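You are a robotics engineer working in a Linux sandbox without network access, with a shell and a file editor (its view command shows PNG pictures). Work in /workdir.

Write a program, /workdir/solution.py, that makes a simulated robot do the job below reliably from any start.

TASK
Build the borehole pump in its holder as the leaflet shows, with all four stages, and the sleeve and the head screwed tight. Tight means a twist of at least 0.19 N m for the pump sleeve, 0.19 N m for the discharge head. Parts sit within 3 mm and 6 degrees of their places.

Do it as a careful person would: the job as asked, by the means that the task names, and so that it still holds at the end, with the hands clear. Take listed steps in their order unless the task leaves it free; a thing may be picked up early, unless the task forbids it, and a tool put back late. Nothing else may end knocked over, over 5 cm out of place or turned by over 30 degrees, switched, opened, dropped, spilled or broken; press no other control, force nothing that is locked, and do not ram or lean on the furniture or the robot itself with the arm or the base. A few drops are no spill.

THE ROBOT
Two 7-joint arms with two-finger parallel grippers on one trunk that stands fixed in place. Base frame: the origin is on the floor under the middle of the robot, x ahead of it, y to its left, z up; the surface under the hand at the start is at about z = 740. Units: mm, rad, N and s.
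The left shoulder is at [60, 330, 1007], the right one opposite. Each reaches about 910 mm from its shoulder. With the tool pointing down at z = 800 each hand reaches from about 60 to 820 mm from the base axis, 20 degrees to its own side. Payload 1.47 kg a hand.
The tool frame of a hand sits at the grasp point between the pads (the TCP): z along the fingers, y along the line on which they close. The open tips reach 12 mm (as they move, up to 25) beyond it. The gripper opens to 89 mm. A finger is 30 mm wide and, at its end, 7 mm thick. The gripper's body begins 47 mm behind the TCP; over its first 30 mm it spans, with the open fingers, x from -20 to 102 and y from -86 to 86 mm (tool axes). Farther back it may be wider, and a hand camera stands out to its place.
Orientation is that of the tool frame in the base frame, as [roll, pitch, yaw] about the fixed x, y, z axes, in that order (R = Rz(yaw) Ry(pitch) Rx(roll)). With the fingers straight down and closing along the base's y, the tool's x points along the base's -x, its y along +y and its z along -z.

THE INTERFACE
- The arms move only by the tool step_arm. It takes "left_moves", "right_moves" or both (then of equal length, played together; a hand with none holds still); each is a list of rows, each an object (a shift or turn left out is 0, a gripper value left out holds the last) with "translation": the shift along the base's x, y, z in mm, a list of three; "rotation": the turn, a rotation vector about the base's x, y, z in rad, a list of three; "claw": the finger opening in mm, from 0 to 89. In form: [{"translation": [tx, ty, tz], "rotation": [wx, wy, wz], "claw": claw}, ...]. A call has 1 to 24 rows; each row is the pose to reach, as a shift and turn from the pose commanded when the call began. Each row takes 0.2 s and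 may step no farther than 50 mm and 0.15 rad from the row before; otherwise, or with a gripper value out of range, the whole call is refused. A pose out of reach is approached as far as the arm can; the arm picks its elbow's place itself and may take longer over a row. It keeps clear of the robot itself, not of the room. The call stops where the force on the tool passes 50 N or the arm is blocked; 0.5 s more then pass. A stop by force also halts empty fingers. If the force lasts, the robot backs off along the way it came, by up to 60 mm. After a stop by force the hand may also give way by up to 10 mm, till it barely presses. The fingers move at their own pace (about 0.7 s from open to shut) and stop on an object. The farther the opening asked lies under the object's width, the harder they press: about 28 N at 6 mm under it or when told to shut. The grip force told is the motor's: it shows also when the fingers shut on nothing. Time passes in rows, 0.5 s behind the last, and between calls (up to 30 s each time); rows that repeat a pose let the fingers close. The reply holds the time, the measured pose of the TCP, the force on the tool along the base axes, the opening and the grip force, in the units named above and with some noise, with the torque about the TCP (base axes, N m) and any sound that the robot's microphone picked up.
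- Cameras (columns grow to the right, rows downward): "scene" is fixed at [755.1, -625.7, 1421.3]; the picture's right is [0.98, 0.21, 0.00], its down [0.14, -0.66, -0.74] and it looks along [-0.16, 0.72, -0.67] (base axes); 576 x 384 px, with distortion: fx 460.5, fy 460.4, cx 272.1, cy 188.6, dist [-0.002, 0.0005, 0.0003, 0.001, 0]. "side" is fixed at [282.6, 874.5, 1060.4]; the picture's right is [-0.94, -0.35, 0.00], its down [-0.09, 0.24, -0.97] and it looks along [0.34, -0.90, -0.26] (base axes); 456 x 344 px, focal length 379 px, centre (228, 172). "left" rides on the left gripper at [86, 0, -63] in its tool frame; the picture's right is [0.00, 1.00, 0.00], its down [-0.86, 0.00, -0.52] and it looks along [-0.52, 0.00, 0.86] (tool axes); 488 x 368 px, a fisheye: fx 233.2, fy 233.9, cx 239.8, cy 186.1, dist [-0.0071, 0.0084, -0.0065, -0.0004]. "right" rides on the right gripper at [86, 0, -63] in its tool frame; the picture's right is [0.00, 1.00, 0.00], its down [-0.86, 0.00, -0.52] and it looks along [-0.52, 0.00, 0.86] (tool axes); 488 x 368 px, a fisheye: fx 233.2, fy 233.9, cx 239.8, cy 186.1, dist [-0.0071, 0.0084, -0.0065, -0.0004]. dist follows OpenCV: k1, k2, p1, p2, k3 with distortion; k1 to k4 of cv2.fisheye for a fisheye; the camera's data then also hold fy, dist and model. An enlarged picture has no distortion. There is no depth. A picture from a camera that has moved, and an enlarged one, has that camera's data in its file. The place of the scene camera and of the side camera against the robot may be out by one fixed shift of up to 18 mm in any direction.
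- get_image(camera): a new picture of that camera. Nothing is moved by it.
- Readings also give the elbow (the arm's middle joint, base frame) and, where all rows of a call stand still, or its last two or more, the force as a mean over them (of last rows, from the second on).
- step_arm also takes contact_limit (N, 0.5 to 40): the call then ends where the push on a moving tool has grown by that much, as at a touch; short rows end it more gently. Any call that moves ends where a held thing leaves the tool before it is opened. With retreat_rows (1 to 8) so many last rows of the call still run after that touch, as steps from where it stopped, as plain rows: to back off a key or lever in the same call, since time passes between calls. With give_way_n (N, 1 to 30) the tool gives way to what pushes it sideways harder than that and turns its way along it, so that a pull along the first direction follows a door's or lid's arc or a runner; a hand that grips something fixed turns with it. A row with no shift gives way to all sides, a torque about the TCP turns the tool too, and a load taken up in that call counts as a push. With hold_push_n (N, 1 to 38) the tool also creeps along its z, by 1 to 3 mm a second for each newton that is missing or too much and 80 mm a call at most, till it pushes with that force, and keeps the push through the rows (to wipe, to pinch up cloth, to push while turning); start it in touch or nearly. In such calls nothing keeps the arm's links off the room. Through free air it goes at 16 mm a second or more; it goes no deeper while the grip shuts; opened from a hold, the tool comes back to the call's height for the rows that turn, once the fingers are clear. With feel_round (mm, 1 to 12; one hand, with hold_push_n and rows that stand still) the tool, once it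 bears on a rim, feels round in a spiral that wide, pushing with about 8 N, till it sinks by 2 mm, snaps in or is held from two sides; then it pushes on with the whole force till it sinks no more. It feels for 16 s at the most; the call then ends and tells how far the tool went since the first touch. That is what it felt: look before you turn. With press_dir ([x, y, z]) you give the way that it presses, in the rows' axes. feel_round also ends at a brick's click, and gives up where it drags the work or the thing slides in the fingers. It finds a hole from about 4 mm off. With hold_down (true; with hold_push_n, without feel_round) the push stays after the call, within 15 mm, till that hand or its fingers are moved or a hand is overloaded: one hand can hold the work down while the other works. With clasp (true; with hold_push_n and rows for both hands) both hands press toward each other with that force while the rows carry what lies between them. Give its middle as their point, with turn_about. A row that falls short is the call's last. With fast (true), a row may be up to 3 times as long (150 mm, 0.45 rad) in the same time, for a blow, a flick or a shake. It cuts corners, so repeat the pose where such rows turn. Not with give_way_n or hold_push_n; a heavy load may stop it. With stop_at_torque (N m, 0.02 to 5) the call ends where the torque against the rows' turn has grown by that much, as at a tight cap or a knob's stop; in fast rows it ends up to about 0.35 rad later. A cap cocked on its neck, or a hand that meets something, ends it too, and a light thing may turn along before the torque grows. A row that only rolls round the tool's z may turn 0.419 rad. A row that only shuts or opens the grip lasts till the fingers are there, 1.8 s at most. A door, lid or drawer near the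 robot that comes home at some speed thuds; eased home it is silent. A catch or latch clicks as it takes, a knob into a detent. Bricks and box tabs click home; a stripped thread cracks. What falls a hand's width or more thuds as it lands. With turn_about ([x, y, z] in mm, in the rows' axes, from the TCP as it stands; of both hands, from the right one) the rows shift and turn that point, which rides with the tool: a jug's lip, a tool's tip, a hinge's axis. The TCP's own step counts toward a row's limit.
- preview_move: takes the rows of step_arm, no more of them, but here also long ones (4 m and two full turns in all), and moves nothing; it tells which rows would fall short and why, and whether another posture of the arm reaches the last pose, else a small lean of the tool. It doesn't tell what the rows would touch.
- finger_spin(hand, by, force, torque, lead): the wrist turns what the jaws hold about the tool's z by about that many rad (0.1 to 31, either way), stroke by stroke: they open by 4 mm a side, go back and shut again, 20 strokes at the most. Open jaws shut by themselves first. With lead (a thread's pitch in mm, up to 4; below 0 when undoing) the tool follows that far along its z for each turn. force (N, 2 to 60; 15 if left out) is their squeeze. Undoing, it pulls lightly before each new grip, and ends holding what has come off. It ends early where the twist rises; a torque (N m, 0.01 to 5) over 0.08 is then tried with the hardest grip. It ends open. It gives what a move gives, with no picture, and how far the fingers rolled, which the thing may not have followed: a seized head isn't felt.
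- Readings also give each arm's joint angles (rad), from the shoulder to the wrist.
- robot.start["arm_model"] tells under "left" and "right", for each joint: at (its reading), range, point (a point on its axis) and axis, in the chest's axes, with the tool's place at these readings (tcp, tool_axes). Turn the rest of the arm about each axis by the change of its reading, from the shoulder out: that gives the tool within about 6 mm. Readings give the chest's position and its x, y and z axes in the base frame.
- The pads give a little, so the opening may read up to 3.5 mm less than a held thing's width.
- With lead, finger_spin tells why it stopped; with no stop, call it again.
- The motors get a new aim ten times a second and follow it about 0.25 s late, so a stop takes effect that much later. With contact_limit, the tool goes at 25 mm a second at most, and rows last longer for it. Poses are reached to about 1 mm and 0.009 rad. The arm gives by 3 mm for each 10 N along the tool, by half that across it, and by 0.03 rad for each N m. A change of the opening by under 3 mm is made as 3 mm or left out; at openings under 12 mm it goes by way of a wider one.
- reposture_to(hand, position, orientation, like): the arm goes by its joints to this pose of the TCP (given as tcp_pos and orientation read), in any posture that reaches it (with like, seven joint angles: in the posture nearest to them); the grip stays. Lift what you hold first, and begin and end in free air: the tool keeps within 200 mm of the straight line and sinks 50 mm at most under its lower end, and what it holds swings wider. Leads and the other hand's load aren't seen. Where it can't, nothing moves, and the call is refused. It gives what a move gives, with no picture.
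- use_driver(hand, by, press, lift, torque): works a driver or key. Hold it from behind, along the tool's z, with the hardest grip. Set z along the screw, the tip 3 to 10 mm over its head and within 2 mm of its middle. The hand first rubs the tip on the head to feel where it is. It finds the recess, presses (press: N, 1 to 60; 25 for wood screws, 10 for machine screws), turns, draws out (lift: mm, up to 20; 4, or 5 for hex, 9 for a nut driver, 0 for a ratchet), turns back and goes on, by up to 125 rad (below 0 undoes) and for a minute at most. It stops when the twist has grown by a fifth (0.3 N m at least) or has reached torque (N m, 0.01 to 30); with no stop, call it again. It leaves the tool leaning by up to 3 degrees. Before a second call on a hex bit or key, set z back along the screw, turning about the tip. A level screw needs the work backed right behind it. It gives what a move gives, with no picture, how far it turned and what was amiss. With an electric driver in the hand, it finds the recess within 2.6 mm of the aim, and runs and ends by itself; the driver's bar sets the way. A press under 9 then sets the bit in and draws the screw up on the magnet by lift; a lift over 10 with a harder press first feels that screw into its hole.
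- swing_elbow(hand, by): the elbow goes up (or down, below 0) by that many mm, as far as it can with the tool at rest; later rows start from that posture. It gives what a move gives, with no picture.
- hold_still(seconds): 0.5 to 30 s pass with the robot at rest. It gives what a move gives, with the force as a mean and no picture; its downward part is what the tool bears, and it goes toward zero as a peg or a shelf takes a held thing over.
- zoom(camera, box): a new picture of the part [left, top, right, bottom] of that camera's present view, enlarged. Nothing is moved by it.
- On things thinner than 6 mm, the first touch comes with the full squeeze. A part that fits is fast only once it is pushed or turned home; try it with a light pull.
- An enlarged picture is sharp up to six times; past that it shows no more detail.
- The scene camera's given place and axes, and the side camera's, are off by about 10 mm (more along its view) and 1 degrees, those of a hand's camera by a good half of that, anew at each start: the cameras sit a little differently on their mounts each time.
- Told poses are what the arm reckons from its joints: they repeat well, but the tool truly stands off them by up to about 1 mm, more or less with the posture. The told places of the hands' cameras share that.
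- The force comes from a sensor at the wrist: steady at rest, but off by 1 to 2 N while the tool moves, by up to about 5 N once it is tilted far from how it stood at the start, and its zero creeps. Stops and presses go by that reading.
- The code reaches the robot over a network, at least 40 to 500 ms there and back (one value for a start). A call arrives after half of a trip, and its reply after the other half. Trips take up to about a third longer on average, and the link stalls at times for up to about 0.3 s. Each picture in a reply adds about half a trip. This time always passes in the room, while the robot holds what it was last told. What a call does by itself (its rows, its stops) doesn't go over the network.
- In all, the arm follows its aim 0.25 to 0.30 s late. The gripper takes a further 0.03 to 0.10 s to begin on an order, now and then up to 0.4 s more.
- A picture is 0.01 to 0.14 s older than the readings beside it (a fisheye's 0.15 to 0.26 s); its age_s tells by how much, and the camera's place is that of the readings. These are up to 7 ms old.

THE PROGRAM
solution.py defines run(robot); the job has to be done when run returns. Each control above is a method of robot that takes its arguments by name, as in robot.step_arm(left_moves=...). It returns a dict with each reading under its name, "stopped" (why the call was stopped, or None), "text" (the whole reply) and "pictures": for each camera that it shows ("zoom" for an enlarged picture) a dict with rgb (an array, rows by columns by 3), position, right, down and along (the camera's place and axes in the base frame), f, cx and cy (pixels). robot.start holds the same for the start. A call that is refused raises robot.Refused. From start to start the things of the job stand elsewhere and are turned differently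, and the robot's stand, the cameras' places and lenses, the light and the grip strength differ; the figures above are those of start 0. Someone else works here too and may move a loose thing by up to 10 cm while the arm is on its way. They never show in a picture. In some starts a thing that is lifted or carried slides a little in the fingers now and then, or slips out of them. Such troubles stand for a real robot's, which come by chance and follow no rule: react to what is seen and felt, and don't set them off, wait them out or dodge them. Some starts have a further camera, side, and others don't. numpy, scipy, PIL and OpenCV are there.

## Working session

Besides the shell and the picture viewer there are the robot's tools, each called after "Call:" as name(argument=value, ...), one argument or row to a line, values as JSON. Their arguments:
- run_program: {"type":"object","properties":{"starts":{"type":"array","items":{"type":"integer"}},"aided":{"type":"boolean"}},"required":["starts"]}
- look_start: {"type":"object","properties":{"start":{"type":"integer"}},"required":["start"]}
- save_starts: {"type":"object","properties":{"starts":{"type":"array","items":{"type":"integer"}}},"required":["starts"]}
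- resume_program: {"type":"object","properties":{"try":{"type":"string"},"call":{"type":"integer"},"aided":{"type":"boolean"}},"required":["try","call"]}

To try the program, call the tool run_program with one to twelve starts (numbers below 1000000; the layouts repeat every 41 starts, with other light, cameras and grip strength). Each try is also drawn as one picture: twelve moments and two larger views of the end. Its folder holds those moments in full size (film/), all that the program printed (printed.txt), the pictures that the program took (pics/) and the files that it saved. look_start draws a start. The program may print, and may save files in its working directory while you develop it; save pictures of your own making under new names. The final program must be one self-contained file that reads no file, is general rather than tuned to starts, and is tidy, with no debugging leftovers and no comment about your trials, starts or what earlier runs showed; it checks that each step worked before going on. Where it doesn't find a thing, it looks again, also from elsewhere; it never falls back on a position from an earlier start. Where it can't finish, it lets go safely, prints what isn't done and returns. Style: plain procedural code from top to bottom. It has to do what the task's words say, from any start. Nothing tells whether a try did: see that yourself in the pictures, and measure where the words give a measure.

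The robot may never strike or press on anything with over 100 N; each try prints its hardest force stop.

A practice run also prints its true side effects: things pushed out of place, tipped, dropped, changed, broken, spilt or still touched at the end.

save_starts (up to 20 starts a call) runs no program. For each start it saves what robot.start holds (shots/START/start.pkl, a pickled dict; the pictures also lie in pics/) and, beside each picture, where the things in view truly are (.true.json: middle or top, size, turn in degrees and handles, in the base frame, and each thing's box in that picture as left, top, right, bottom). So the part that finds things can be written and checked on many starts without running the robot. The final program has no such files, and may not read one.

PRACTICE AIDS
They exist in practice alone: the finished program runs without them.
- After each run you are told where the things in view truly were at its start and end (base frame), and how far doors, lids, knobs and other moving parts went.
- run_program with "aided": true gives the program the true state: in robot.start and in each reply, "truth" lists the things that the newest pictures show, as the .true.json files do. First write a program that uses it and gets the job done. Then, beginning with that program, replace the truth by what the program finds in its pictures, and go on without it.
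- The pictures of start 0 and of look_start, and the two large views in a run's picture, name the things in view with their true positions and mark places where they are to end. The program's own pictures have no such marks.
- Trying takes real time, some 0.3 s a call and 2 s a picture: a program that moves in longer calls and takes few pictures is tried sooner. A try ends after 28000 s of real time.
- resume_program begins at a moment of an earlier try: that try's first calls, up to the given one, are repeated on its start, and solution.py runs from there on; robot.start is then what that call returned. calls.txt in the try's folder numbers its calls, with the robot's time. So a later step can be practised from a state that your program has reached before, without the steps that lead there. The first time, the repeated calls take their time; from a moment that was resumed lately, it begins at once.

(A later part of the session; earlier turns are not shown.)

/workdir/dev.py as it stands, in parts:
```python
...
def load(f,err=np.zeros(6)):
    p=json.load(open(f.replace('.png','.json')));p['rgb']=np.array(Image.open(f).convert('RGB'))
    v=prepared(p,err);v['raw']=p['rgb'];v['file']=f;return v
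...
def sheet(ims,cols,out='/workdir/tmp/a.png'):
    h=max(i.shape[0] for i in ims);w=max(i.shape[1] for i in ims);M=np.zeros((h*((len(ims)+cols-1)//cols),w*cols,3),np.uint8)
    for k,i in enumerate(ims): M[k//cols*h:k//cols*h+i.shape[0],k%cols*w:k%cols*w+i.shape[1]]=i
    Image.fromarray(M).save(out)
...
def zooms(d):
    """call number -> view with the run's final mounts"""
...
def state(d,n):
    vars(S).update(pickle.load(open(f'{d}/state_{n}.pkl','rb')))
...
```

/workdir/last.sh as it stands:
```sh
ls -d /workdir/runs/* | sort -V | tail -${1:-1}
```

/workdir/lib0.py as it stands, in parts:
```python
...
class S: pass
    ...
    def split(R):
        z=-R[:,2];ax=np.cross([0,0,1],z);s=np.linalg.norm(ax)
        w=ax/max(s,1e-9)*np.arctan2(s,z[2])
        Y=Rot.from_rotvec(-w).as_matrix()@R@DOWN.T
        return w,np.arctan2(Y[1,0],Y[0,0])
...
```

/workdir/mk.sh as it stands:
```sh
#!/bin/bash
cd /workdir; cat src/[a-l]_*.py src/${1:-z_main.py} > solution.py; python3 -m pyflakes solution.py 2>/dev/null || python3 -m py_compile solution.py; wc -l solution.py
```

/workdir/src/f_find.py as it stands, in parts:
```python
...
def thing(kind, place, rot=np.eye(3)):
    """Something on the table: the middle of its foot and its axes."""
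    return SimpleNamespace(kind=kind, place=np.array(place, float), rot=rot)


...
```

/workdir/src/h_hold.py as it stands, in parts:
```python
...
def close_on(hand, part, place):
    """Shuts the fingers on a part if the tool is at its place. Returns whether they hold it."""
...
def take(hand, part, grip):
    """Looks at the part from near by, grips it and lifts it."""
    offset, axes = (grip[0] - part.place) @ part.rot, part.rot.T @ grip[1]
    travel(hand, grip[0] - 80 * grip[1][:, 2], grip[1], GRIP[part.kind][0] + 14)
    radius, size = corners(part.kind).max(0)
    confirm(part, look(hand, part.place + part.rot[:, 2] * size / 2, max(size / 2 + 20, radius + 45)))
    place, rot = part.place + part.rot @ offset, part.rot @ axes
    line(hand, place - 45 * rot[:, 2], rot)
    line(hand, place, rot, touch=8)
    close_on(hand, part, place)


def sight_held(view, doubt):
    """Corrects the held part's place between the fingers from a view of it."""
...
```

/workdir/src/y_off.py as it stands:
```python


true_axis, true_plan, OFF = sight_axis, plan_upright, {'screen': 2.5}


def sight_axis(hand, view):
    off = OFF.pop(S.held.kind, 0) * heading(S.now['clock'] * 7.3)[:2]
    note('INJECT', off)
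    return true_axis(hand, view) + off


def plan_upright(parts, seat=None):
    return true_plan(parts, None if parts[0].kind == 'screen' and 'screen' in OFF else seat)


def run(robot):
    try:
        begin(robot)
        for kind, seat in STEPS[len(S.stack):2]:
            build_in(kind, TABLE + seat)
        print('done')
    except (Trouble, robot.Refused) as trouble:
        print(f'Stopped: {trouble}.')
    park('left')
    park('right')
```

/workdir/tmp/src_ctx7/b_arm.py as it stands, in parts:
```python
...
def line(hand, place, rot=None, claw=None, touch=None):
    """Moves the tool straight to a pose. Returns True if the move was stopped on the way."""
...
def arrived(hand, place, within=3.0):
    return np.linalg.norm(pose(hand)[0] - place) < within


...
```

```bash
cd /workdir; awk '$2>128 && $2<180' runs/047_start231/trace.txt | cut -c1-330 | head -24
```

```text
98 128.8 step l [570.4, 179.0, 888.7] [-3.138, -0.006, -0.508] 69.7 [-0.3, 0.3, -0.4] [0.258, 0.283, 0.031, 1.916, -0.012, 0.935, -0.211] ["left joints allow a turn about the tool's z of: [2.967, -3.84]"]
99 129.8 hold r [340.2, -460.6, 1037.6] [3.14, -0.003, -0.002] 50.1 [0.1, -0.2, 0.2] [-0.415, -0.588, -0.016, 2.37, -0.009, 1.356, -0.424] []
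101 131.6 step l [570.5, 179.4, 962.6] [-3.138, -0.007, -0.51] 69.7 [-0.3, 0.1, -0.1] [0.255, 0.206, 0.035, 1.799, -0.01, 1.129, -0.215] ["left joints allow a turn about the tool's z of: [2.793, -3.316]"]
102 133.7 repo l [698.1, 189.0, 962.5] [3.138, 0.002, -1.574] 69.7 [-0.3, 0.5, -0.4] [0.206, 0.693, 0.021, 1.07, -0.014, 1.384, -1.349] []
103 135.1 step l [698.2, 188.6, 855.5] [-3.138, 0.0, -1.573] 72.5 [0.2, 0.5, 0.1] [0.199, 0.74, 0.03, 1.302, -0.023, 1.096, -1.342] ["left joints allow a turn about the tool's z of: [1.92, -4.712]"]
104 136.2 hold r [340.0, -460.4, 1037.7] [3.14, -0.003, -0.002] 50.1 [-0.1, -0.3, 0.5] [-0.415, -0.59, -0.016, 2.37, -0.009, 1.356, -0.424] []
106 137.3 step l [696.7, 189.6, 817.5] [3.138, 0.0, -1.564] 72.5 [-0.2, 0.2, -0.5] [0.197, 0.784, 0.03, 1.337, -0.024, 1.025, -1.333] ["left joints allow a turn about the tool's z of: [1.92, -4.887]"]
107 139.9 step l [697.4, 188.5, 777.9] [-3.142, 0.0, -1.572] 72.5 [-0.2, 0.1, 0.2] [0.195, 0.845, 0.033, 1.353, -0.031, 0.944, -1.337] ["left joints allow a turn about the tool's z of: [2.094, -4.887]"]
108 141.0 step l [697.4, 188.5, 778.1] [-3.142, 0.0, -1.572] 72.5 [-0.2, 0.1, 0.1] [0.195, 0.843, 0.033, 1.353, -0.031, 0.944, -1.337] ["left joints allow a turn about the tool's z of: [2.094, -4.887]"]
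109 142.4 step l [696.8, 188.9, 858.4] [-3.142, 0.0, -1.572] 72.5 [0.0, 0.6, 0.1] [0.188, 0.735, 0.044, 1.3, -0.033, 1.107, -1.337] ["left joints allow a turn about the tool's z of: [1.92, -4.712]"]
110 145.5 step l [697.1, 188.5, 961.5] [-3.142, 0.0, -1.572] 72.5 [-0.1, 0.0, 0.0] [0.187, 0.684, 0.052, 1.091, -0.035, 1.368, -1.339] ["left joints allow a turn about the tool's z of: [1.92, -4.712]"]
111 147.9 repo l [635.5, 202.9, 1025.0] [3.138, -0.3, -0.22] 72.5 [0.1, 0.3, 0.0] [0.227, 0.152, -0.012, 1.784, 0.007, 0.906, -0.009] []
112 148.9 step l [634.3, 202.5, 1024.3] [-3.14, -0.306, -0.213] 88.5 [-0.3, 0.2, 0.2] [0.232, 0.145, -0.012, 1.798, -0.003, 0.894, 0.009] ["left joints allow a turn about the tool's z of: [3.142, -3.142]"]
113 149.9 hold r [340.0, -460.4, 1037.7] [3.14, -0.003, -0.002] 50.1 [0.1, -0.4, 0.4] [-0.415, -0.59, -0.016, 2.37, -0.009, 1.356, -0.424] []
115 152.8 repo l [671.7, 269.1, 956.4] [-3.142, 0.0, 1.282] 88.5 [-0.5, 0.1, -0.2] [0.126, 0.511, -0.037, 1.377, 0.019, 1.253, 1.37] []
116 153.8 step l [671.8, 269.9, 930.5] [-3.14, 0.0, 1.281] 88.5 [-0.2, -0.2, 0.0] [0.126, 0.527, -0.038, 1.429, 0.019, 1.189, 1.367] ["left joints allow a turn about the tool's z of: [4.712, -1.745]"]
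117 154.9 hold r [340.0, -460.4, 1037.6] [3.14, -0.003, -0.002] 50.1 [0.2, 0.0, 0.2] [-0.415, -0.59, -0.016, 2.37, -0.009, 1.356, -0.424] []
119 157.3 step l [672.0, 269.8, 955.2] [3.141, 0.0, 1.279] 88.5 [-0.1, 0.2, -0.2] [0.127, 0.513, -0.038, 1.377, 0.019, 1.251, 1.367] ["left joints allow a turn about the tool's z of: [4.712, -1.745]"]
120 160.8 repo l [676.7, 104.7, 955.3] [-3.14, 0.003, -1.218] 88.5 [-0.1, 0.1, -0.1] [0.333, 0.703, 0.031, 1.073, -0.024, 1.365, -0.857] []
121 162.6 step l [676.9, 105.5, 932.2] [3.138, -0.002, -1.218] 88.5 [-0.2, 0.4, 0.0] [0.326, 0.707, 0.035, 1.134, -0.019, 1.302, -0.859] ["left joints allow a turn about the tool's z of: [2.443, -4.189]"]
122 163.7 hold r [340.0, -460.4, 1037.6] [3.14, -0.003, -0.002] 50.1 [0.0, -0.4, 0.5] [-0.415, -0.59, -0.016, 2.37, -0.009, 1.356, -0.424] []
124 168.2 step l [676.7, 105.6, 956.9] [3.138, -0.002, -1.218] 88.5 [-0.4, 0.0, 0.0] [0.326, 0.703, 0.037, 1.07, -0.021, 1.37, -0.859] ["left joints allow a turn about the tool's z of: [2.269, -4.189]"]
125 169.5 repo l [697.0, 187.4, 956.6] [-3.142, 0.0, -1.573] 88.5 [-0.6, 0.8, -0.3] [0.206, 0.682, 0.024, 1.105, -0.016, 1.354, -1.346] []
126 170.9 step l [697.1, 188.8, 853.9] [3.14, 0.0, -1.571] 71.7 [-0.5, -0.1, 0.2] [0.197, 0.742, 0.03, 1.302, -0.023, 1.1, -1.34] ["left joints allow a turn about the tool's z of: [1.92, -4.712]"]
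```

```bash
cd /workdir; python3 - <<'EOF'
def sub(f,a,b):
    s=open(f).read(); assert s.count(a)==1,(f,a,s.count(a)); open(f,'w').write(s.replace(a,b))
sub('src/h_hold.py',"""    line(hand, place, rot, touch=8)
    close_on(hand, part, place)


def sight_held""","""    if not line(hand, place, rot, touch=8) and not arrived(hand, place, 1.5):
        line(hand, place, rot, touch=8)
    close_on(hand, part, place)


def sight_held""")
sub('src/y_off.py',"{'screen': 2.5}","{'screen': 4.0}")
EOF
./mk.sh y_off.py
```

```text
1580 solution.py
```

Call:
run_program(
  starts=[240,241,242,243],
  aided=true,
)

```text
start 240: the program ran to its end; ended at 215 s after 124 calls; force stops 0; side effects: none; picture: runs/048_start240/film.png
truly, at the start (base frame, mm): inlet body middle [593.0, -157.0, 813.0], turned 62.0 degrees; inlet screen middle [686.0, 346.0, 752.0], turned -152.0 degrees; stage impeller middle [542.0, 232.0, 749.0], turned 78.0 degrees; stage diffuser middle [749.0, 170.0, 750.0], turned -141.0 degrees; stage impeller middle [742.0, 434.0, 749.0], turned 178.0 degrees; stage diffuser middle [431.0, -200.0, 750.0], turned -162.0 degrees; stage impeller middle [436.0, -38.0, 749.0], turned 137.0 degrees; stage diffuser middle [627.0, 134.0, 750.0], turned -118.0 degrees; stage impeller middle [761.0, 65.0, 749.0], turned -87.0 degrees; stage diffuser middle [541.0, -385.0, 750.0], turned 75.0 degrees; bearing spider middle [519.0, 351.0, 748.0], turned -71.0 degrees; flanged shaft bush middle [509.0, 80.0, 752.0], turned 120.0 degrees; valve seat middle [546.0, -31.0, 749.0], turned 51.0 degrees; valve poppet middle [565.0, -239.0, 754.0], turned -132.0 degrees; pump sleeve middle [753.0, -199.0, 769.0], turned 155.0 degrees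; discharge head middle [878.0, -133.0, 762.0], turned -174.0 degrees
truly, at the end (base frame, mm): inlet body middle [620.0, 29.0, 821.0], turned 90.0 degrees; inlet screen middle [619.0, 30.0, 770.0], turned -93.0 degrees; stage impeller middle [542.0, 232.0, 749.0], turned 78.0 degrees; stage diffuser middle [749.0, 170.0, 750.0], turned -141.0 degrees; stage impeller middle [742.0, 434.0, 749.0], turned 178.0 degrees; stage diffuser middle [431.0, -200.0, 750.0], turned -162.0 degrees; stage impeller middle [436.0, -38.0, 749.0], turned 137.0 degrees; stage diffuser middle [627.0, 134.0, 750.0], turned -118.0 degrees; stage impeller middle [761.0, 65.0, 749.0], turned -87.0 degrees; stage diffuser middle [541.0, -385.0, 750.0], turned 75.0 degrees; bearing spider middle [519.0, 351.0, 748.0], turned -71.0 degrees; flanged shaft bush middle [509.0, 80.0, 752.0], turned 120.0 degrees; valve seat middle [546.0, -31.0, 749.0], turned 51.0 degrees; valve poppet middle [565.0, -239.0, 754.0], turned -132.0 degrees; pump sleeve middle [753.0, -199.0, 769.0], turned 155.0 degrees; discharge head middle [878.0, -133.0, 762.0], turned -174.0 degrees
done

start 241: the program ran to its end; ended at 174 s after 123 calls; force stops 0; side effects: none; picture: runs/048_start241/film.png
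truly, at the start (base frame, mm): inlet body middle [560.0, 187.0, 813.0], turned -98.0 degrees; inlet screen middle [680.0, 168.0, 752.0], turned -62.0 degrees; stage impeller middle [578.0, 460.0, 749.0], turned -113.0 degrees; stage diffuser middle [720.0, -121.0, 750.0], turned -5.0 degrees; stage impeller middle [684.0, 404.0, 749.0], turned -97.0 degrees; stage diffuser middle [457.0, -52.0, 750.0], turned -57.0 degrees; stage impeller middle [677.0, -16.0, 749.0], turned -60.0 degrees; stage diffuser middle [383.0, 147.0, 750.0], turned 13.0 degrees; stage impeller middle [438.0, 232.0, 749.0], turned 25.0 degrees; stage diffuser middle [472.0, 60.0, 750.0], turned -165.0 degrees; bearing spider middle [324.0, 254.0, 748.0], turned 29.0 degrees; flanged shaft bush middle [587.0, 276.0, 752.0], turned -30.0 degrees; valve seat middle [598.0, -112.0, 749.0], turned 3.0 degrees; valve poppet middle [682.0, -283.0, 754.0], turned -136.0 degrees; pump sleeve middle [441.0, -335.0, 769.0], turned -42.0 degrees; discharge head middle [587.0, -27.0, 762.0], turned 6.0 degrees
truly, at the end (base frame, mm): inlet body middle [570.0, 80.0, 821.0], turned -90.0 degrees; inlet screen middle [570.0, 80.0, 770.0], turned 27.0 degrees; stage impeller middle [578.0, 460.0, 749.0], turned -113.0 degrees; stage diffuser middle [720.0, -121.0, 750.0], turned -5.0 degrees; stage impeller middle [684.0, 404.0, 749.0], turned -97.0 degrees; stage diffuser middle [457.0, -52.0, 750.0], turned -57.0 degrees; stage impeller middle [677.0, -16.0, 749.0], turned -60.0 degrees; stage diffuser middle [383.0, 147.0, 750.0], turned 13.0 degrees; stage impeller middle [438.0, 232.0, 749.0], turned 25.0 degrees; stage diffuser middle [472.0, 60.0, 750.0], turned -165.0 degrees; bearing spider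 middle [324.0, 254.0, 748.0], turned 29.0 degrees; flanged shaft bush middle [587.0, 276.0, 752.0], turned -30.0 degrees; valve seat middle [598.0, -112.0, 749.0], turned 3.0 degrees; valve poppet middle [682.0, -283.0, 754.0], turned -136.0 degrees; pump sleeve middle [441.0, -335.0, 769.0], turned -42.0 degrees; discharge head middle [587.0, -27.0, 762.0], turned 6.0 degrees
done

start 242: the program ran to its end; ended at 173 s after 123 calls; force stops 0; side effects: none; picture: runs/048_start242/film.png
truly, at the start (base frame, mm): inlet body middle [639.0, 97.0, 813.0], turned 99.0 degrees; inlet screen middle [344.0, 247.0, 752.0], turned 85.0 degrees; stage impeller middle [458.0, 94.0, 749.0], turned 63.0 degrees; stage diffuser middle [682.0, -17.0, 750.0], turned 28.0 degrees; stage impeller middle [372.0, 112.0, 749.0], turned 80.0 degrees; stage diffuser middle [782.0, -104.0, 750.0], turned 46.0 degrees; stage impeller middle [705.0, 212.0, 749.0], turned 132.0 degrees; stage diffuser middle [494.0, -14.0, 750.0], turned -148.0 degrees; stage impeller middle [541.0, 222.0, 749.0], turned -121.0 degrees; stage diffuser middle [806.0, -206.0, 750.0], turned 113.0 degrees; bearing spider middle [676.0, 361.0, 748.0], turned 56.0 degrees; flanged shaft bush middle [412.0, 32.0, 752.0], turned 34.0 degrees; valve seat middle [636.0, -238.0, 749.0], turned 101.0 degrees; valve poppet middle [479.0, -237.0, 754.0], turned 26.0 degrees; pump sleeve middle [610.0, -127.0, 769.0], turned -82.0 degrees; discharge head middle [396.0, -37.0, 762.0], turned 175.0 degrees
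truly, at the end (base frame, mm): inlet body middle [570.0, 30.0, 821.0], turned 90.0 degrees; inlet screen middle [570.0, 30.0, 770.0], turned 175.0 degrees; stage impeller middle [458.0, 94.0, 749.0], turned 63.0 degrees; stage diffuser middle [682.0, -17.0, 750.0], turned 28.0 degrees; stage impeller middle [372.0, 112.0, 749.0], turned 80.0 degrees; stage diffuser middle [782.0, -104.0, 750.0], turned 46.0 degrees; stage impeller middle [705.0, 212.0, 749.0], turned 132.0 degrees; stage diffuser middle [494.0, -14.0, 750.0], turned -148.0 degrees; stage impeller middle [541.0, 222.0, 749.0], turned -121.0 degrees; stage diffuser middle [806.0, -206.0, 750.0], turned 113.0 degrees; bearing spider middle [676.0, 361.0, 748.0], turned 56.0 degrees; flanged shaft bush middle [412.0, 32.0, 752.0], turned 34.0 degrees; valve seat middle [636.0, -238.0, 749.0], turned 101.0 degrees; valve poppet middle [479.0, -237.0, 754.0], turned 26.0 degrees; pump sleeve middle [610.0, -127.0, 769.0], turned -82.0 degrees; discharge head middle [396.0, -37.0, 762.0], turned 175.0 degrees
done

start 243: the program ran to its end; ended at 168 s after 122 calls; force stops 0; side effects: none; picture: runs/048_start243/film.png
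truly, at the start (base frame, mm): inlet body middle [473.0, 254.0, 813.0], turned 141.0 degrees; inlet screen middle [474.0, 141.0, 752.0], turned -96.0 degrees; stage impeller middle [392.0, -98.0, 749.0], turned 159.0 degrees; stage diffuser middle [488.0, -406.0, 750.0], turned -18.0 degrees; stage impeller middle [562.0, 81.0, 749.0], turned 90.0 degrees; stage diffuser middle [794.0, -151.0, 750.0], turned -140.0 degrees; stage impeller middle [676.0, 214.0, 749.0], turned 54.0 degrees; stage diffuser middle [554.0, -117.0, 750.0], turned -95.0 degrees; stage impeller middle [568.0, 140.0, 749.0], turned 11.0 degrees; stage diffuser middle [645.0, -26.0, 750.0], turned 21.0 degrees; bearing spider middle [712.0, 54.0, 748.0], turned -79.0 degrees; flanged shaft bush middle [603.0, 400.0, 752.0], turned -46.0 degrees; valve seat middle [753.0, -367.0, 749.0], turned -17.0 degrees; valve poppet middle [487.0, -186.0, 754.0], turned 120.0 degrees; pump sleeve middle [694.0, -239.0, 769.0], turned 88.0 degrees; discharge head middle [612.0, -406.0, 762.0], turned 71.0 degrees
truly, at the end (base frame, mm): inlet body middle [570.0, -21.0, 821.0], turned 90.0 degrees; inlet screen middle [570.0, -22.0, 770.0], turned -18.0 degrees; stage impeller middle [392.0, -98.0, 749.0], turned 159.0 degrees; stage diffuser middle [488.0, -406.0, 750.0], turned -18.0 degrees; stage impeller middle [562.0, 81.0, 749.0], turned 90.0 degrees; stage diffuser middle [794.0, -151.0, 750.0], turned -140.0 degrees; stage impeller middle [676.0, 214.0, 749.0], turned 54.0 degrees; stage diffuser middle [554.0, -117.0, 750.0], turned -95.0 degrees; stage impeller middle [568.0, 140.0, 749.0], turned 11.0 degrees; stage diffuser middle [645.0, -26.0, 750.0], turned 21.0 degrees; bearing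 spider middle [712.0, 54.0, 748.0], turned -79.0 degrees; flanged shaft bush middle [603.0, 400.0, 752.0], turned -46.0 degrees; valve seat middle [753.0, -367.0, 749.0], turned -17.0 degrees; valve poppet middle [487.0, -186.0, 754.0], turned 120.0 degrees; pump sleeve middle [694.0, -239.0, 769.0], turned 88.0 degrees; discharge head middle [612.0, -406.0, 762.0], turned 71.0 degrees
done
```

```bash
cd /workdir; for s in 240 241 242 243; do echo == $s; grep -v "stray\|mount\|\[('\| body" runs/048_start$s/notes.txt | cut -c1-150; done
```

```text
== 240
132 plan (0.0, 'right')
154 INJECT [ 0. -0.]
154 axis holder [-0.39  0.54] 0.87 None
166 plan (0.0, 'left')
178 locate screen 0.55 0.58 [-1.59  0.65  0.  ]
185 grip screen 57.8 [0.09 0.45 0.1 ] 0.03
195 held screen [-0.8   0.25  0.    0.  ] [-0.3   0.26 -0.67 -0.  ] [0.82 0.81]
195 TRUTH screen [-0.15  0.06 -0.2 ] tilt 0 0.08 yaw -27.9
195 INJECT [-1.86 -3.54]
195 axis tip [-0.55  0.36] 0.98
203 lower screen False 0.5 [0.65 0.64 0.5 ] [0.1, 0.4, 0.1]
209 seated screen 6.0 0.57 0.56 0.51
== 241
109 plan (-0.738515273857071, 'left')
126 INJECT [-0.  0.]
126 axis holder [ 0.27 -0.42] 0.91 None
138 plan (0.0, 'left')
144 locate screen 0.56 0.58 [0.11 0.47 0.  ]
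150 grip screen 58.0 [0.19 0.13 0.2 ] 0.24
158 held screen [-0.6  -0.07 -0.    0.  ] [ 0.03 -0.11 -1.01 -0.  ] [0.83 0.83]
158 TRUTH screen [ 0.89 -0.05 -0.2 ] tilt 0 0.41 yaw 2.35
158 INJECT [2.35 3.24]
158 axis tip [0.03 0.29] 0.98
164 lower screen False 0.4 [-0.39  0.1   0.4 ] [-0.1, -0.1, -0.3]
169 seated screen 5.0 0.61 0.59 0.54
== 242
106 plan (-1.109651493112213, 'left')
124 INJECT [ 0. -0.]
124 axis holder [-0.05 -0.59] 0.9 None
135 plan (0.65, 'left')
142 locate screen 0.64 0.63 [-0.65 -0.67  0.  ]
148 grip screen 56.8 [-0.2  -0.74  0.22] 14.62
156 held screen [ 0.27  0.06 -0.07  0.  ] [ 0.81  0.1  -0.74 -0.  ] [0.7  0.72]
156 TRUTH screen [-0.36  0.46  0.19] tilt 0 0.36 yaw -25.19
156 INJECT [-3.32 -2.23]
156 axis tip [ 0.77 -0.33] 0.74
163 lower screen False 1.14 [-0.12  0.06  1.14] [-0.7, 0.0, -0.4]
168 seated screen 2.0 0.49 0.49 0.29
== 243
103 plan (0.0, 'left')
122 INJECT [ 0. -0.]
122 axis holder [ 0.02 -0.49] 0.92 None
133 plan (0.0, 'left')
139 locate screen 0.6 0.67 [-0.26  0.29  0.  ]
145 grip screen 58.0 [-0.34 -0.49 -0.3 ] 0.15
153 held screen [-0.15 -0.22  0.    0.  ] [ 0.25 -0.18 -0.56 -0.  ] [0.87 0.87]
153 TRUTH screen [ 0.5  -0.22  0.3 ] tilt 0 0.41 yaw -24.1
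153 INJECT [ 2.85 -2.8 ]
153 axis tip [-0.46 -0.46] 0.96
159 lower screen False 0.6 [0.29 0.08 0.6 ] [0.2, 0.3, -0.3]
163 seated screen 4.0 0.6 0.52 0.47
```

```bash
cd /workdir; sed -i "s/{'screen': 4.0}/{'screen': 8.0}/" src/y_off.py; ./mk.sh y_off.py
```

```text
1580 solution.py
```

Call:
run_program(
  starts=[244,245,231],
  aided=true,
)

```text
start 244: the program ran to its end; ended at 174 s after 122 calls; force stops 0; side effects: none; picture: runs/049_start244/film.png
truly, at the start (base frame, mm): inlet body middle [386.0, 114.0, 813.0], turned -1.0 degrees; inlet screen middle [464.0, 274.0, 752.0], turned -81.0 degrees; stage impeller middle [319.0, 286.0, 749.0], turned 176.0 degrees; stage diffuser middle [717.0, 74.0, 750.0], turned -83.0 degrees; stage impeller middle [449.0, 404.0, 749.0], turned 120.0 degrees; stage diffuser middle [639.0, -195.0, 750.0], turned 171.0 degrees; stage impeller middle [608.0, 394.0, 749.0], turned 73.0 degrees; stage diffuser middle [792.0, -43.0, 750.0], turned 93.0 degrees; stage impeller middle [333.0, 466.0, 749.0], turned -59.0 degrees; stage diffuser middle [477.0, 106.0, 750.0], turned -45.0 degrees; bearing spider middle [577.0, 520.0, 748.0], turned 135.0 degrees; flanged shaft bush middle [686.0, 194.0, 752.0], turned -40.0 degrees; valve seat middle [404.0, -260.0, 749.0], turned 160.0 degrees; valve poppet middle [505.0, -236.0, 754.0], turned 24.0 degrees; pump sleeve middle [529.0, 7.0, 769.0], turned -73.0 degrees; discharge head middle [469.0, -102.0, 762.0], turned 116.0 degrees
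truly, at the end (base frame, mm): inlet body middle [570.0, 129.0, 821.0], turned -90.0 degrees; inlet screen middle [571.0, 129.0, 770.0], turned -34.0 degrees; stage impeller middle [319.0, 286.0, 749.0], turned 176.0 degrees; stage diffuser middle [717.0, 74.0, 750.0], turned -83.0 degrees; stage impeller middle [449.0, 404.0, 749.0], turned 120.0 degrees; stage diffuser middle [639.0, -195.0, 750.0], turned 171.0 degrees; stage impeller middle [608.0, 394.0, 749.0], turned 73.0 degrees; stage diffuser middle [792.0, -43.0, 750.0], turned 93.0 degrees; stage impeller middle [333.0, 466.0, 749.0], turned -59.0 degrees; stage diffuser middle [477.0, 106.0, 750.0], turned -45.0 degrees; bearing spider middle [577.0, 520.0, 748.0], turned 135.0 degrees; flanged shaft bush middle [686.0, 194.0, 752.0], turned -40.0 degrees; valve seat middle [404.0, -260.0, 749.0], turned 160.0 degrees; valve poppet middle [505.0, -236.0, 754.0], turned 24.0 degrees; pump sleeve middle [529.0, 7.0, 769.0], turned -73.0 degrees; discharge head middle [469.0, -102.0, 762.0], turned 116.0 degrees
done

start 245: the program ran to its end; ended at 162 s after 122 calls; force stops 0; side effects: none; picture: runs/049_start245/film.png
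truly, at the start (base frame, mm): inlet body middle [659.0, 158.0, 813.0], turned 165.0 degrees; inlet screen middle [658.0, 483.0, 752.0], turned 78.0 degrees; stage impeller middle [648.0, 259.0, 749.0], turned -113.0 degrees; stage diffuser middle [369.0, 172.0, 750.0], turned 62.0 degrees; stage impeller middle [479.0, 139.0, 749.0], turned -26.0 degrees; stage diffuser middle [331.0, 6.0, 750.0], turned -72.0 degrees; stage impeller middle [777.0, 112.0, 749.0], turned -99.0 degrees; stage diffuser middle [637.0, 58.0, 750.0], turned -28.0 degrees; stage impeller middle [386.0, 550.0, 749.0], turned 178.0 degrees; stage diffuser middle [627.0, -208.0, 750.0], turned -96.0 degrees; bearing spider middle [402.0, 276.0, 748.0], turned -171.0 degrees; flanged shaft bush middle [532.0, 317.0, 752.0], turned 42.0 degrees; valve seat middle [550.0, -115.0, 749.0], turned -112.0 degrees; valve poppet middle [472.0, -73.0, 754.0], turned 73.0 degrees; pump sleeve middle [764.0, -52.0, 769.0], turned 118.0 degrees; discharge head middle [456.0, 32.0, 762.0], turned 70.0 degrees
truly, at the end (base frame, mm): inlet body middle [570.0, 179.0, 821.0], turned 90.0 degrees; inlet screen middle [570.0, 179.0, 770.0], turned 140.0 degrees; stage impeller middle [648.0, 259.0, 749.0], turned -113.0 degrees; stage diffuser middle [369.0, 172.0, 750.0], turned 62.0 degrees; stage impeller middle [479.0, 139.0, 749.0], turned -26.0 degrees; stage diffuser middle [331.0, 6.0, 750.0], turned -72.0 degrees; stage impeller middle [777.0, 112.0, 749.0], turned -99.0 degrees; stage diffuser middle [637.0, 58.0, 750.0], turned -28.0 degrees; stage impeller middle [386.0, 550.0, 749.0], turned 178.0 degrees; stage diffuser middle [627.0, -208.0, 750.0], turned -96.0 degrees; bearing spider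 middle [402.0, 276.0, 748.0], turned -171.0 degrees; flanged shaft bush middle [532.0, 317.0, 752.0], turned 42.0 degrees; valve seat middle [550.0, -115.0, 749.0], turned -112.0 degrees; valve poppet middle [472.0, -73.0, 754.0], turned 73.0 degrees; pump sleeve middle [764.0, -52.0, 769.0], turned 118.0 degrees; discharge head middle [456.0, 32.0, 762.0], turned 70.0 degrees
done

start 231: the program ran to its end; ended at 161 s after 122 calls; force stops 0; side effects: none; picture: runs/049_start231/film.png
truly, at the start (base frame, mm): inlet body middle [464.0, 261.0, 813.0], turned -114.0 degrees; inlet screen middle [696.0, 189.0, 752.0], turned -12.0 degrees; stage impeller middle [357.0, 329.0, 749.0], turned 53.0 degrees; stage diffuser middle [695.0, 281.0, 750.0], turned -41.0 degrees; stage impeller middle [427.0, 517.0, 749.0], turned -17.0 degrees; stage diffuser middle [564.0, -238.0, 750.0], turned -21.0 degrees; stage impeller middle [606.0, 26.0, 749.0], turned -170.0 degrees; stage diffuser middle [325.0, 73.0, 750.0], turned 91.0 degrees; stage impeller middle [521.0, 359.0, 749.0], turned -125.0 degrees; stage diffuser middle [465.0, 140.0, 750.0], turned -1.0 degrees; bearing spider middle [348.0, 433.0, 748.0], turned 151.0 degrees; flanged shaft bush middle [629.0, 340.0, 752.0], turned 147.0 degrees; valve seat middle [756.0, -128.0, 749.0], turned 12.0 degrees; valve poppet middle [503.0, 25.0, 754.0], turned -157.0 degrees; pump sleeve middle [754.0, 67.0, 769.0], turned -41.0 degrees; discharge head middle [507.0, -115.0, 762.0], turned -147.0 degrees
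truly, at the end (base frame, mm): inlet body middle [570.0, 180.0, 821.0], turned -90.0 degrees; inlet screen middle [571.0, 180.0, 770.0], turned 56.0 degrees; stage impeller middle [357.0, 329.0, 749.0], turned 53.0 degrees; stage diffuser middle [695.0, 281.0, 750.0], turned -41.0 degrees; stage impeller middle [427.0, 517.0, 749.0], turned -17.0 degrees; stage diffuser middle [564.0, -238.0, 750.0], turned -21.0 degrees; stage impeller middle [606.0, 26.0, 749.0], turned -170.0 degrees; stage diffuser middle [325.0, 73.0, 750.0], turned 91.0 degrees; stage impeller middle [521.0, 359.0, 749.0], turned -125.0 degrees; stage diffuser middle [465.0, 140.0, 750.0], turned -1.0 degrees; bearing spider middle [348.0, 433.0, 748.0], turned 151.0 degrees; flanged shaft bush middle [629.0, 340.0, 752.0], turned 147.0 degrees; valve seat middle [756.0, -128.0, 749.0], turned 12.0 degrees; valve poppet middle [503.0, 25.0, 754.0], turned -157.0 degrees; pump sleeve middle [754.0, 67.0, 769.0], turned -41.0 degrees; discharge head middle [507.0, -115.0, 762.0], turned -147.0 degrees
done
```

```bash
cd /workdir; for s in 244 245 231; do echo == $s; grep -v "stray\|mount\|\[('\| body" runs/049_start$s/notes.txt | cut -c1-150 | head -50; done
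```

```text
== 244
103 plan (0.0, 'left')
124 INJECT [0. 0.]
124 axis holder [ 0.21 -0.72] 0.9 None
136 plan (0.017244629664918798, 'left')
144 locate screen 0.68 0.7 [-0.51  1.07  0.  ]
150 grip screen 58.0 [-0.39 -0.37 -0.6 ] 0.32
158 held screen [-0.03 -0.   -0.    0.  ] [ 0.28  0.02 -0.4  -0.  ] [0.88 0.88]
158 TRUTH screen [ 0.09 -1.67  0.8 ] tilt 0 0.29 yaw 21.61
158 INJECT [ 6.96 -3.95]
158 axis tip [0.93 0.08] 0.88
164 lower screen False 0.9 [-0.16  0.21  0.9 ] [0.2, 0.3, -0.5]
169 seated screen 6.0 0.59 0.56 0.45
== 245
99 plan (-1.2624821089122282, 'left')
118 INJECT [-0. -0.]
118 axis holder [-0.33 -0.22] 0.9 None
128 plan (0.0, 'left')
133 locate screen 0.72 0.71 [-0.05 -0.01  0.  ]
139 grip screen 57.6 [-0.05  0.31  0.3 ] 0.12
147 held screen [-0.59 -0.26 -0.    0.  ] [-0.18 -0.3  -0.61  0.  ] [0.79 0.79]
147 TRUTH screen [-0.11  0.14 -0.1 ] tilt 0 0.24 yaw -17.67
147 INJECT [5.19 6.09]
147 axis tip [-0.5   0.61] 0.77
153 lower screen False 0.8 [-0.28 -0.39  0.8 ] [0.1, 0.2, -0.5]
157 seated screen 3.0 0.55 0.54 0.45
== 231
100 plan (0.0, 'left')
118 INJECT [-0.  0.]
118 axis holder [0.64 0.07] 0.92 None
127 plan (-0.09427077052971858, 'left')
134 locate screen 0.53 0.56 [-1.54  0.55  0.  ]
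140 grip screen 56.8 [-0.06 -0.45 -0.2 ] 0.03
147 held screen [-1.12  1.15 -0.01  0.  ] [-0.14  0.99 -1.39  0.  ] [0.87 0.89]
147 TRUTH screen [-0.24  0.62 -0.1 ] tilt 0 0.18 yaw 11.46
147 INJECT [ 4.06 -6.89]
147 axis tip [0.14 0.19] 0.96
153 lower screen False 1.1 [-0.13 -0.08  1.1 ] [-0.2, 0.0, -0.4]
158 seated screen 4.0 0.61 0.56 0.45
```

```bash
cd /workdir; awk '$2>145 && $2<160' runs/049_start231/trace.txt | cut -c1-130;  awk '$2>141 && $2<156' runs/045_start231/trace.txt | cut -c1-130; python3 - <<'EOF'
import glob,os
from dev import *
ims=[]
for d,t in (('runs/045_start231',154),('runs/049_start231',158),('runs/049_start244',169)):
    v=zooms(d)(t);ims.append(cv2.resize(v['raw'],(480,480)))
sheet(ims,3)
EOF
```

```text
110 145.6 repo l [503.4, 196.7, 979.1] [3.138, 0.0, -0.258] 56.8 [-0.1, 0.1, -0.1] [0.297, -0.028, -0.007, 2.039, 0.003, 1.133, 0.
111 146.8 step l [503.7, 196.9, 938.7] [-3.14, -0.003, -0.25] 56.8 [0.1, 0.4, -0.4] [0.297, 0.007, -0.003, 2.119, -0.003, 1.012, 0
112 147.9 hold r [340.5, -460.0, 1037.1] [3.14, -0.003, 0.0] 50.1 [0.0, -0.1, 0.1] [-0.415, -0.588, -0.016, 2.37, -0.009, 1.356, -
114 149.4 step l [577.6, 172.8, 938.7] [-3.138, 0.007, -0.249] 56.8 [-0.3, 0.4, -0.7] [0.295, 0.264, 0.002, 1.789, -0.003, 1.096, 
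115 153.8 step l [577.0, 173.2, 851.6] [-3.14, -0.004, -0.258] 56.8 [-0.2, 0.0, -0.4] [0.29, 0.363, 0.005, 1.918, -0.005, 0.859, 0
116 155.0 step l [577.0, 173.2, 851.7] [-3.14, -0.004, -0.258] 67.2 [-0.2, -0.1, 0.1] [0.29, 0.363, 0.005, 1.918, -0.005, 0.859, 0
117 156.2 step l [576.6, 173.3, 911.5] [-3.14, -0.004, -0.258] 67.2 [0.0, 0.3, 0.4] [0.288, 0.279, 0.009, 1.85, -0.005, 1.007, 0.0
118 157.2 step l [571.0, 179.8, 929.4] [-3.14, -0.004, -0.258] 70.3 [-0.4, 0.2, -0.2] [0.281, 0.237, 0.005, 1.855, -0.003, 1.045, 
119 158.3 hold r [340.5, -460.0, 1037.1] [3.14, -0.003, 0.0] 50.1 [0.0, -0.4, 0.5] [-0.415, -0.588, -0.016, 2.37, -0.009, 1.356, -
121 159.7 step l [570.8, 179.9, 962.4] [-3.14, -0.005, -0.258] 70.3 [-0.2, 0.3, 0.4] [0.281, 0.208, 0.007, 1.798, -0.003, 1.133, 0
105 141.2 repo l [502.6, 197.5, 978.5] [3.14, 0.0, -0.262] 56.8 [0.4, 0.0, -0.3] [0.332, -0.031, -0.04, 2.044, 0.0, 1.129, 0.028] 
106 142.3 step l [502.7, 197.2, 938.7] [-3.138, -0.007, -0.253] 56.8 [-0.3, 0.5, -0.6] [0.33, 0.0, -0.037, 2.128, -0.005, 1.007, 0
107 143.3 hold r [340.3, -460.1, 1036.9] [3.14, -0.002, 0.0] 50.1 [0.3, -0.3, 0.2] [-0.415, -0.588, -0.016, 2.37, -0.009, 1.356, -
109 144.8 step l [572.4, 179.4, 938.1] [-3.136, 0.002, -0.264] 56.8 [-0.4, -0.1, -0.7] [0.319, 0.237, -0.035, 1.826, 0.003, 1.079,
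110 146.0 step l [570.8, 179.2, 939.6] [3.14, -0.003, -0.255] 56.8 [0.3, -0.2, -0.3] [0.319, 0.23, -0.035, 1.836, 0.012, 1.073, 0.
111 150.4 step l [572.2, 179.7, 850.9] [3.14, -0.003, -0.255] 56.8 [-0.4, 0.0, -0.3] [0.312, 0.344, -0.03, 1.946, 0.016, 0.848, 0.
112 151.7 step l [572.2, 179.7, 851.0] [3.14, -0.003, -0.255] 67.2 [-0.3, 0.0, 0.0] [0.312, 0.344, -0.03, 1.946, 0.016, 0.848, 0.0
113 152.9 step l [572.2, 179.7, 911.7] [3.14, -0.003, -0.255] 67.2 [-0.5, 0.2, 0.2] [0.311, 0.26, -0.028, 1.878, 0.01, 1.0, 0.023]
114 153.9 step l [570.9, 179.3, 928.4] [-3.136, 0.002, -0.255] 70.3 [-0.1, 0.1, 0.2] [0.314, 0.244, -0.028, 1.848, 0.002, 1.051, 0
115 154.9 hold r [340.3, -460.1, 1036.9] [3.14, -0.002, 0.0] 50.1 [0.2, -0.3, 0.4] [-0.415, -0.588, -0.016, 2.37, -0.009, 1.356, -
```

View /workdir/tmp/a.png

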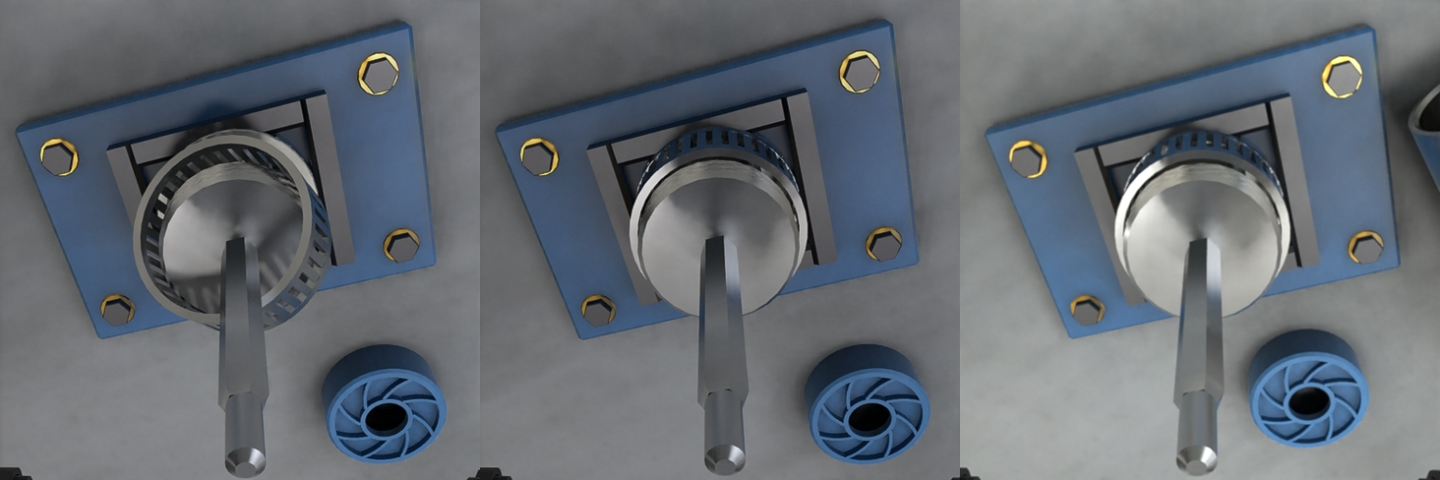

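```bash
cd /workdir; ls runs/045_start231/state*; sed -n 110,118p runs/045_start231/calls.txt | cut -c1-120; python3 - <<'EOF'
import pickle,glob
from dev import *
f=sorted(glob.glob('runs/045_start231/state_*.pkl'),key=lambda f:int(f.split('_')[-1][:-4]))[2]
d=pickle.load(open(f,'rb'));print(f,[p.kind for p in d['stack']],[p.kind for p in d['parts']],d['loose'],d['held'])
d['loose']=('left',thing('screen',[*d['holder'].place[:2],815]))
pickle.dump(d,open('tmp/state.pkl','wb'))
EOF
sed -i "s/{'screen': 8.0}/{}/" src/y_off.py; ./mk.sh y_off.py
```

```text
runs/045_start231/state_202.pkl
runs/045_start231/state_278.pkl
runs/045_start231/state_360.pkl
runs/045_start231/state_374.pkl
runs/045_start231/state_398.pkl
runs/045_start231/state_67.pkl
runs/045_start231/state_94.pkl
110 146.0 s step_arm
111 150.4 s step_arm
112 151.7 s step_arm
113 152.9 s step_arm
114 153.9 s step_arm
115 154.9 s hold_still
116 155.0 s zoom
117 156.2 s step_arm
118 157.9 s reposture_to
runs/045_start231/state_202.pkl ['body'] ['seat', 'impeller', 'head', 'poppet', 'impeller', 'diffuser', 'spider', 'impeller', 'diffuser', 'impeller', 'diffuser', 'diffuser', 'sleeve', 'bush'] None None
1580 solution.py
```

Call:
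resume_program(
  try="045_start231",
  call=113,
  aided=true,
)

```text
start 231: the program ran to its end; ended at 280 s after 77 calls; force stops 0; side effects: none; picture: runs/050_start231/film.png
truly, at the start (base frame, mm): inlet body middle [464.0, 261.0, 813.0], turned -114.0 degrees; inlet screen middle [696.0, 189.0, 752.0], turned -12.0 degrees; stage impeller middle [357.0, 329.0, 749.0], turned 53.0 degrees; stage diffuser middle [695.0, 281.0, 750.0], turned -41.0 degrees; stage impeller middle [427.0, 517.0, 749.0], turned -17.0 degrees; stage diffuser middle [564.0, -238.0, 750.0], turned -21.0 degrees; stage impeller middle [606.0, 26.0, 749.0], turned -170.0 degrees; stage diffuser middle [325.0, 73.0, 750.0], turned 91.0 degrees; stage impeller middle [521.0, 359.0, 749.0], turned -125.0 degrees; stage diffuser middle [465.0, 140.0, 750.0], turned -1.0 degrees; bearing spider middle [348.0, 433.0, 748.0], turned 151.0 degrees; flanged shaft bush middle [629.0, 340.0, 752.0], turned 147.0 degrees; valve seat middle [756.0, -128.0, 749.0], turned 12.0 degrees; valve poppet middle [503.0, 25.0, 754.0], turned -157.0 degrees; pump sleeve middle [754.0, 67.0, 769.0], turned -41.0 degrees; discharge head middle [507.0, -115.0, 762.0], turned -147.0 degrees
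truly, at the end (base frame, mm): inlet body middle [399.0, -1.0, 761.0], turned -166.0 degrees; inlet screen middle [575.0, 180.0, 764.0], turned 101.0 degrees; stage impeller middle [357.0, 329.0, 749.0], turned 53.0 degrees; stage diffuser middle [695.0, 281.0, 750.0], turned -41.0 degrees; stage impeller middle [427.0, 517.0, 749.0], turned -17.0 degrees; stage diffuser middle [564.0, -238.0, 750.0], turned -21.0 degrees; stage impeller middle [606.0, 26.0, 749.0], turned -170.0 degrees; stage diffuser middle [325.0, 73.0, 750.0], turned 91.0 degrees; stage impeller middle [521.0, 359.0, 749.0], turned -125.0 degrees; stage diffuser middle [465.0, 140.0, 750.0], turned -1.0 degrees; bearing spider middle [348.0, 433.0, 748.0], turned 151.0 degrees; flanged shaft bush middle [629.0, 340.0, 752.0], turned 147.0 degrees; valve seat middle [756.0, -128.0, 749.0], turned 12.0 degrees; valve poppet middle [1044.0, -154.0, 743.0], turned 65.0 degrees; pump sleeve middle [703.0, 109.0, 769.0], turned 141.0 degrees; discharge head middle [507.0, -115.0, 762.0], turned -147.0 degrees
done
```

```bash
cd /workdir; d=$(./last.sh); echo $d; grep -v "stray\|mount\|\[('\| body" $d/notes.txt | cut -c1-150 | head -50
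```

```text
bash: ./last.sh: Permission denied
grep: /notes.txt: No such file or directory
```

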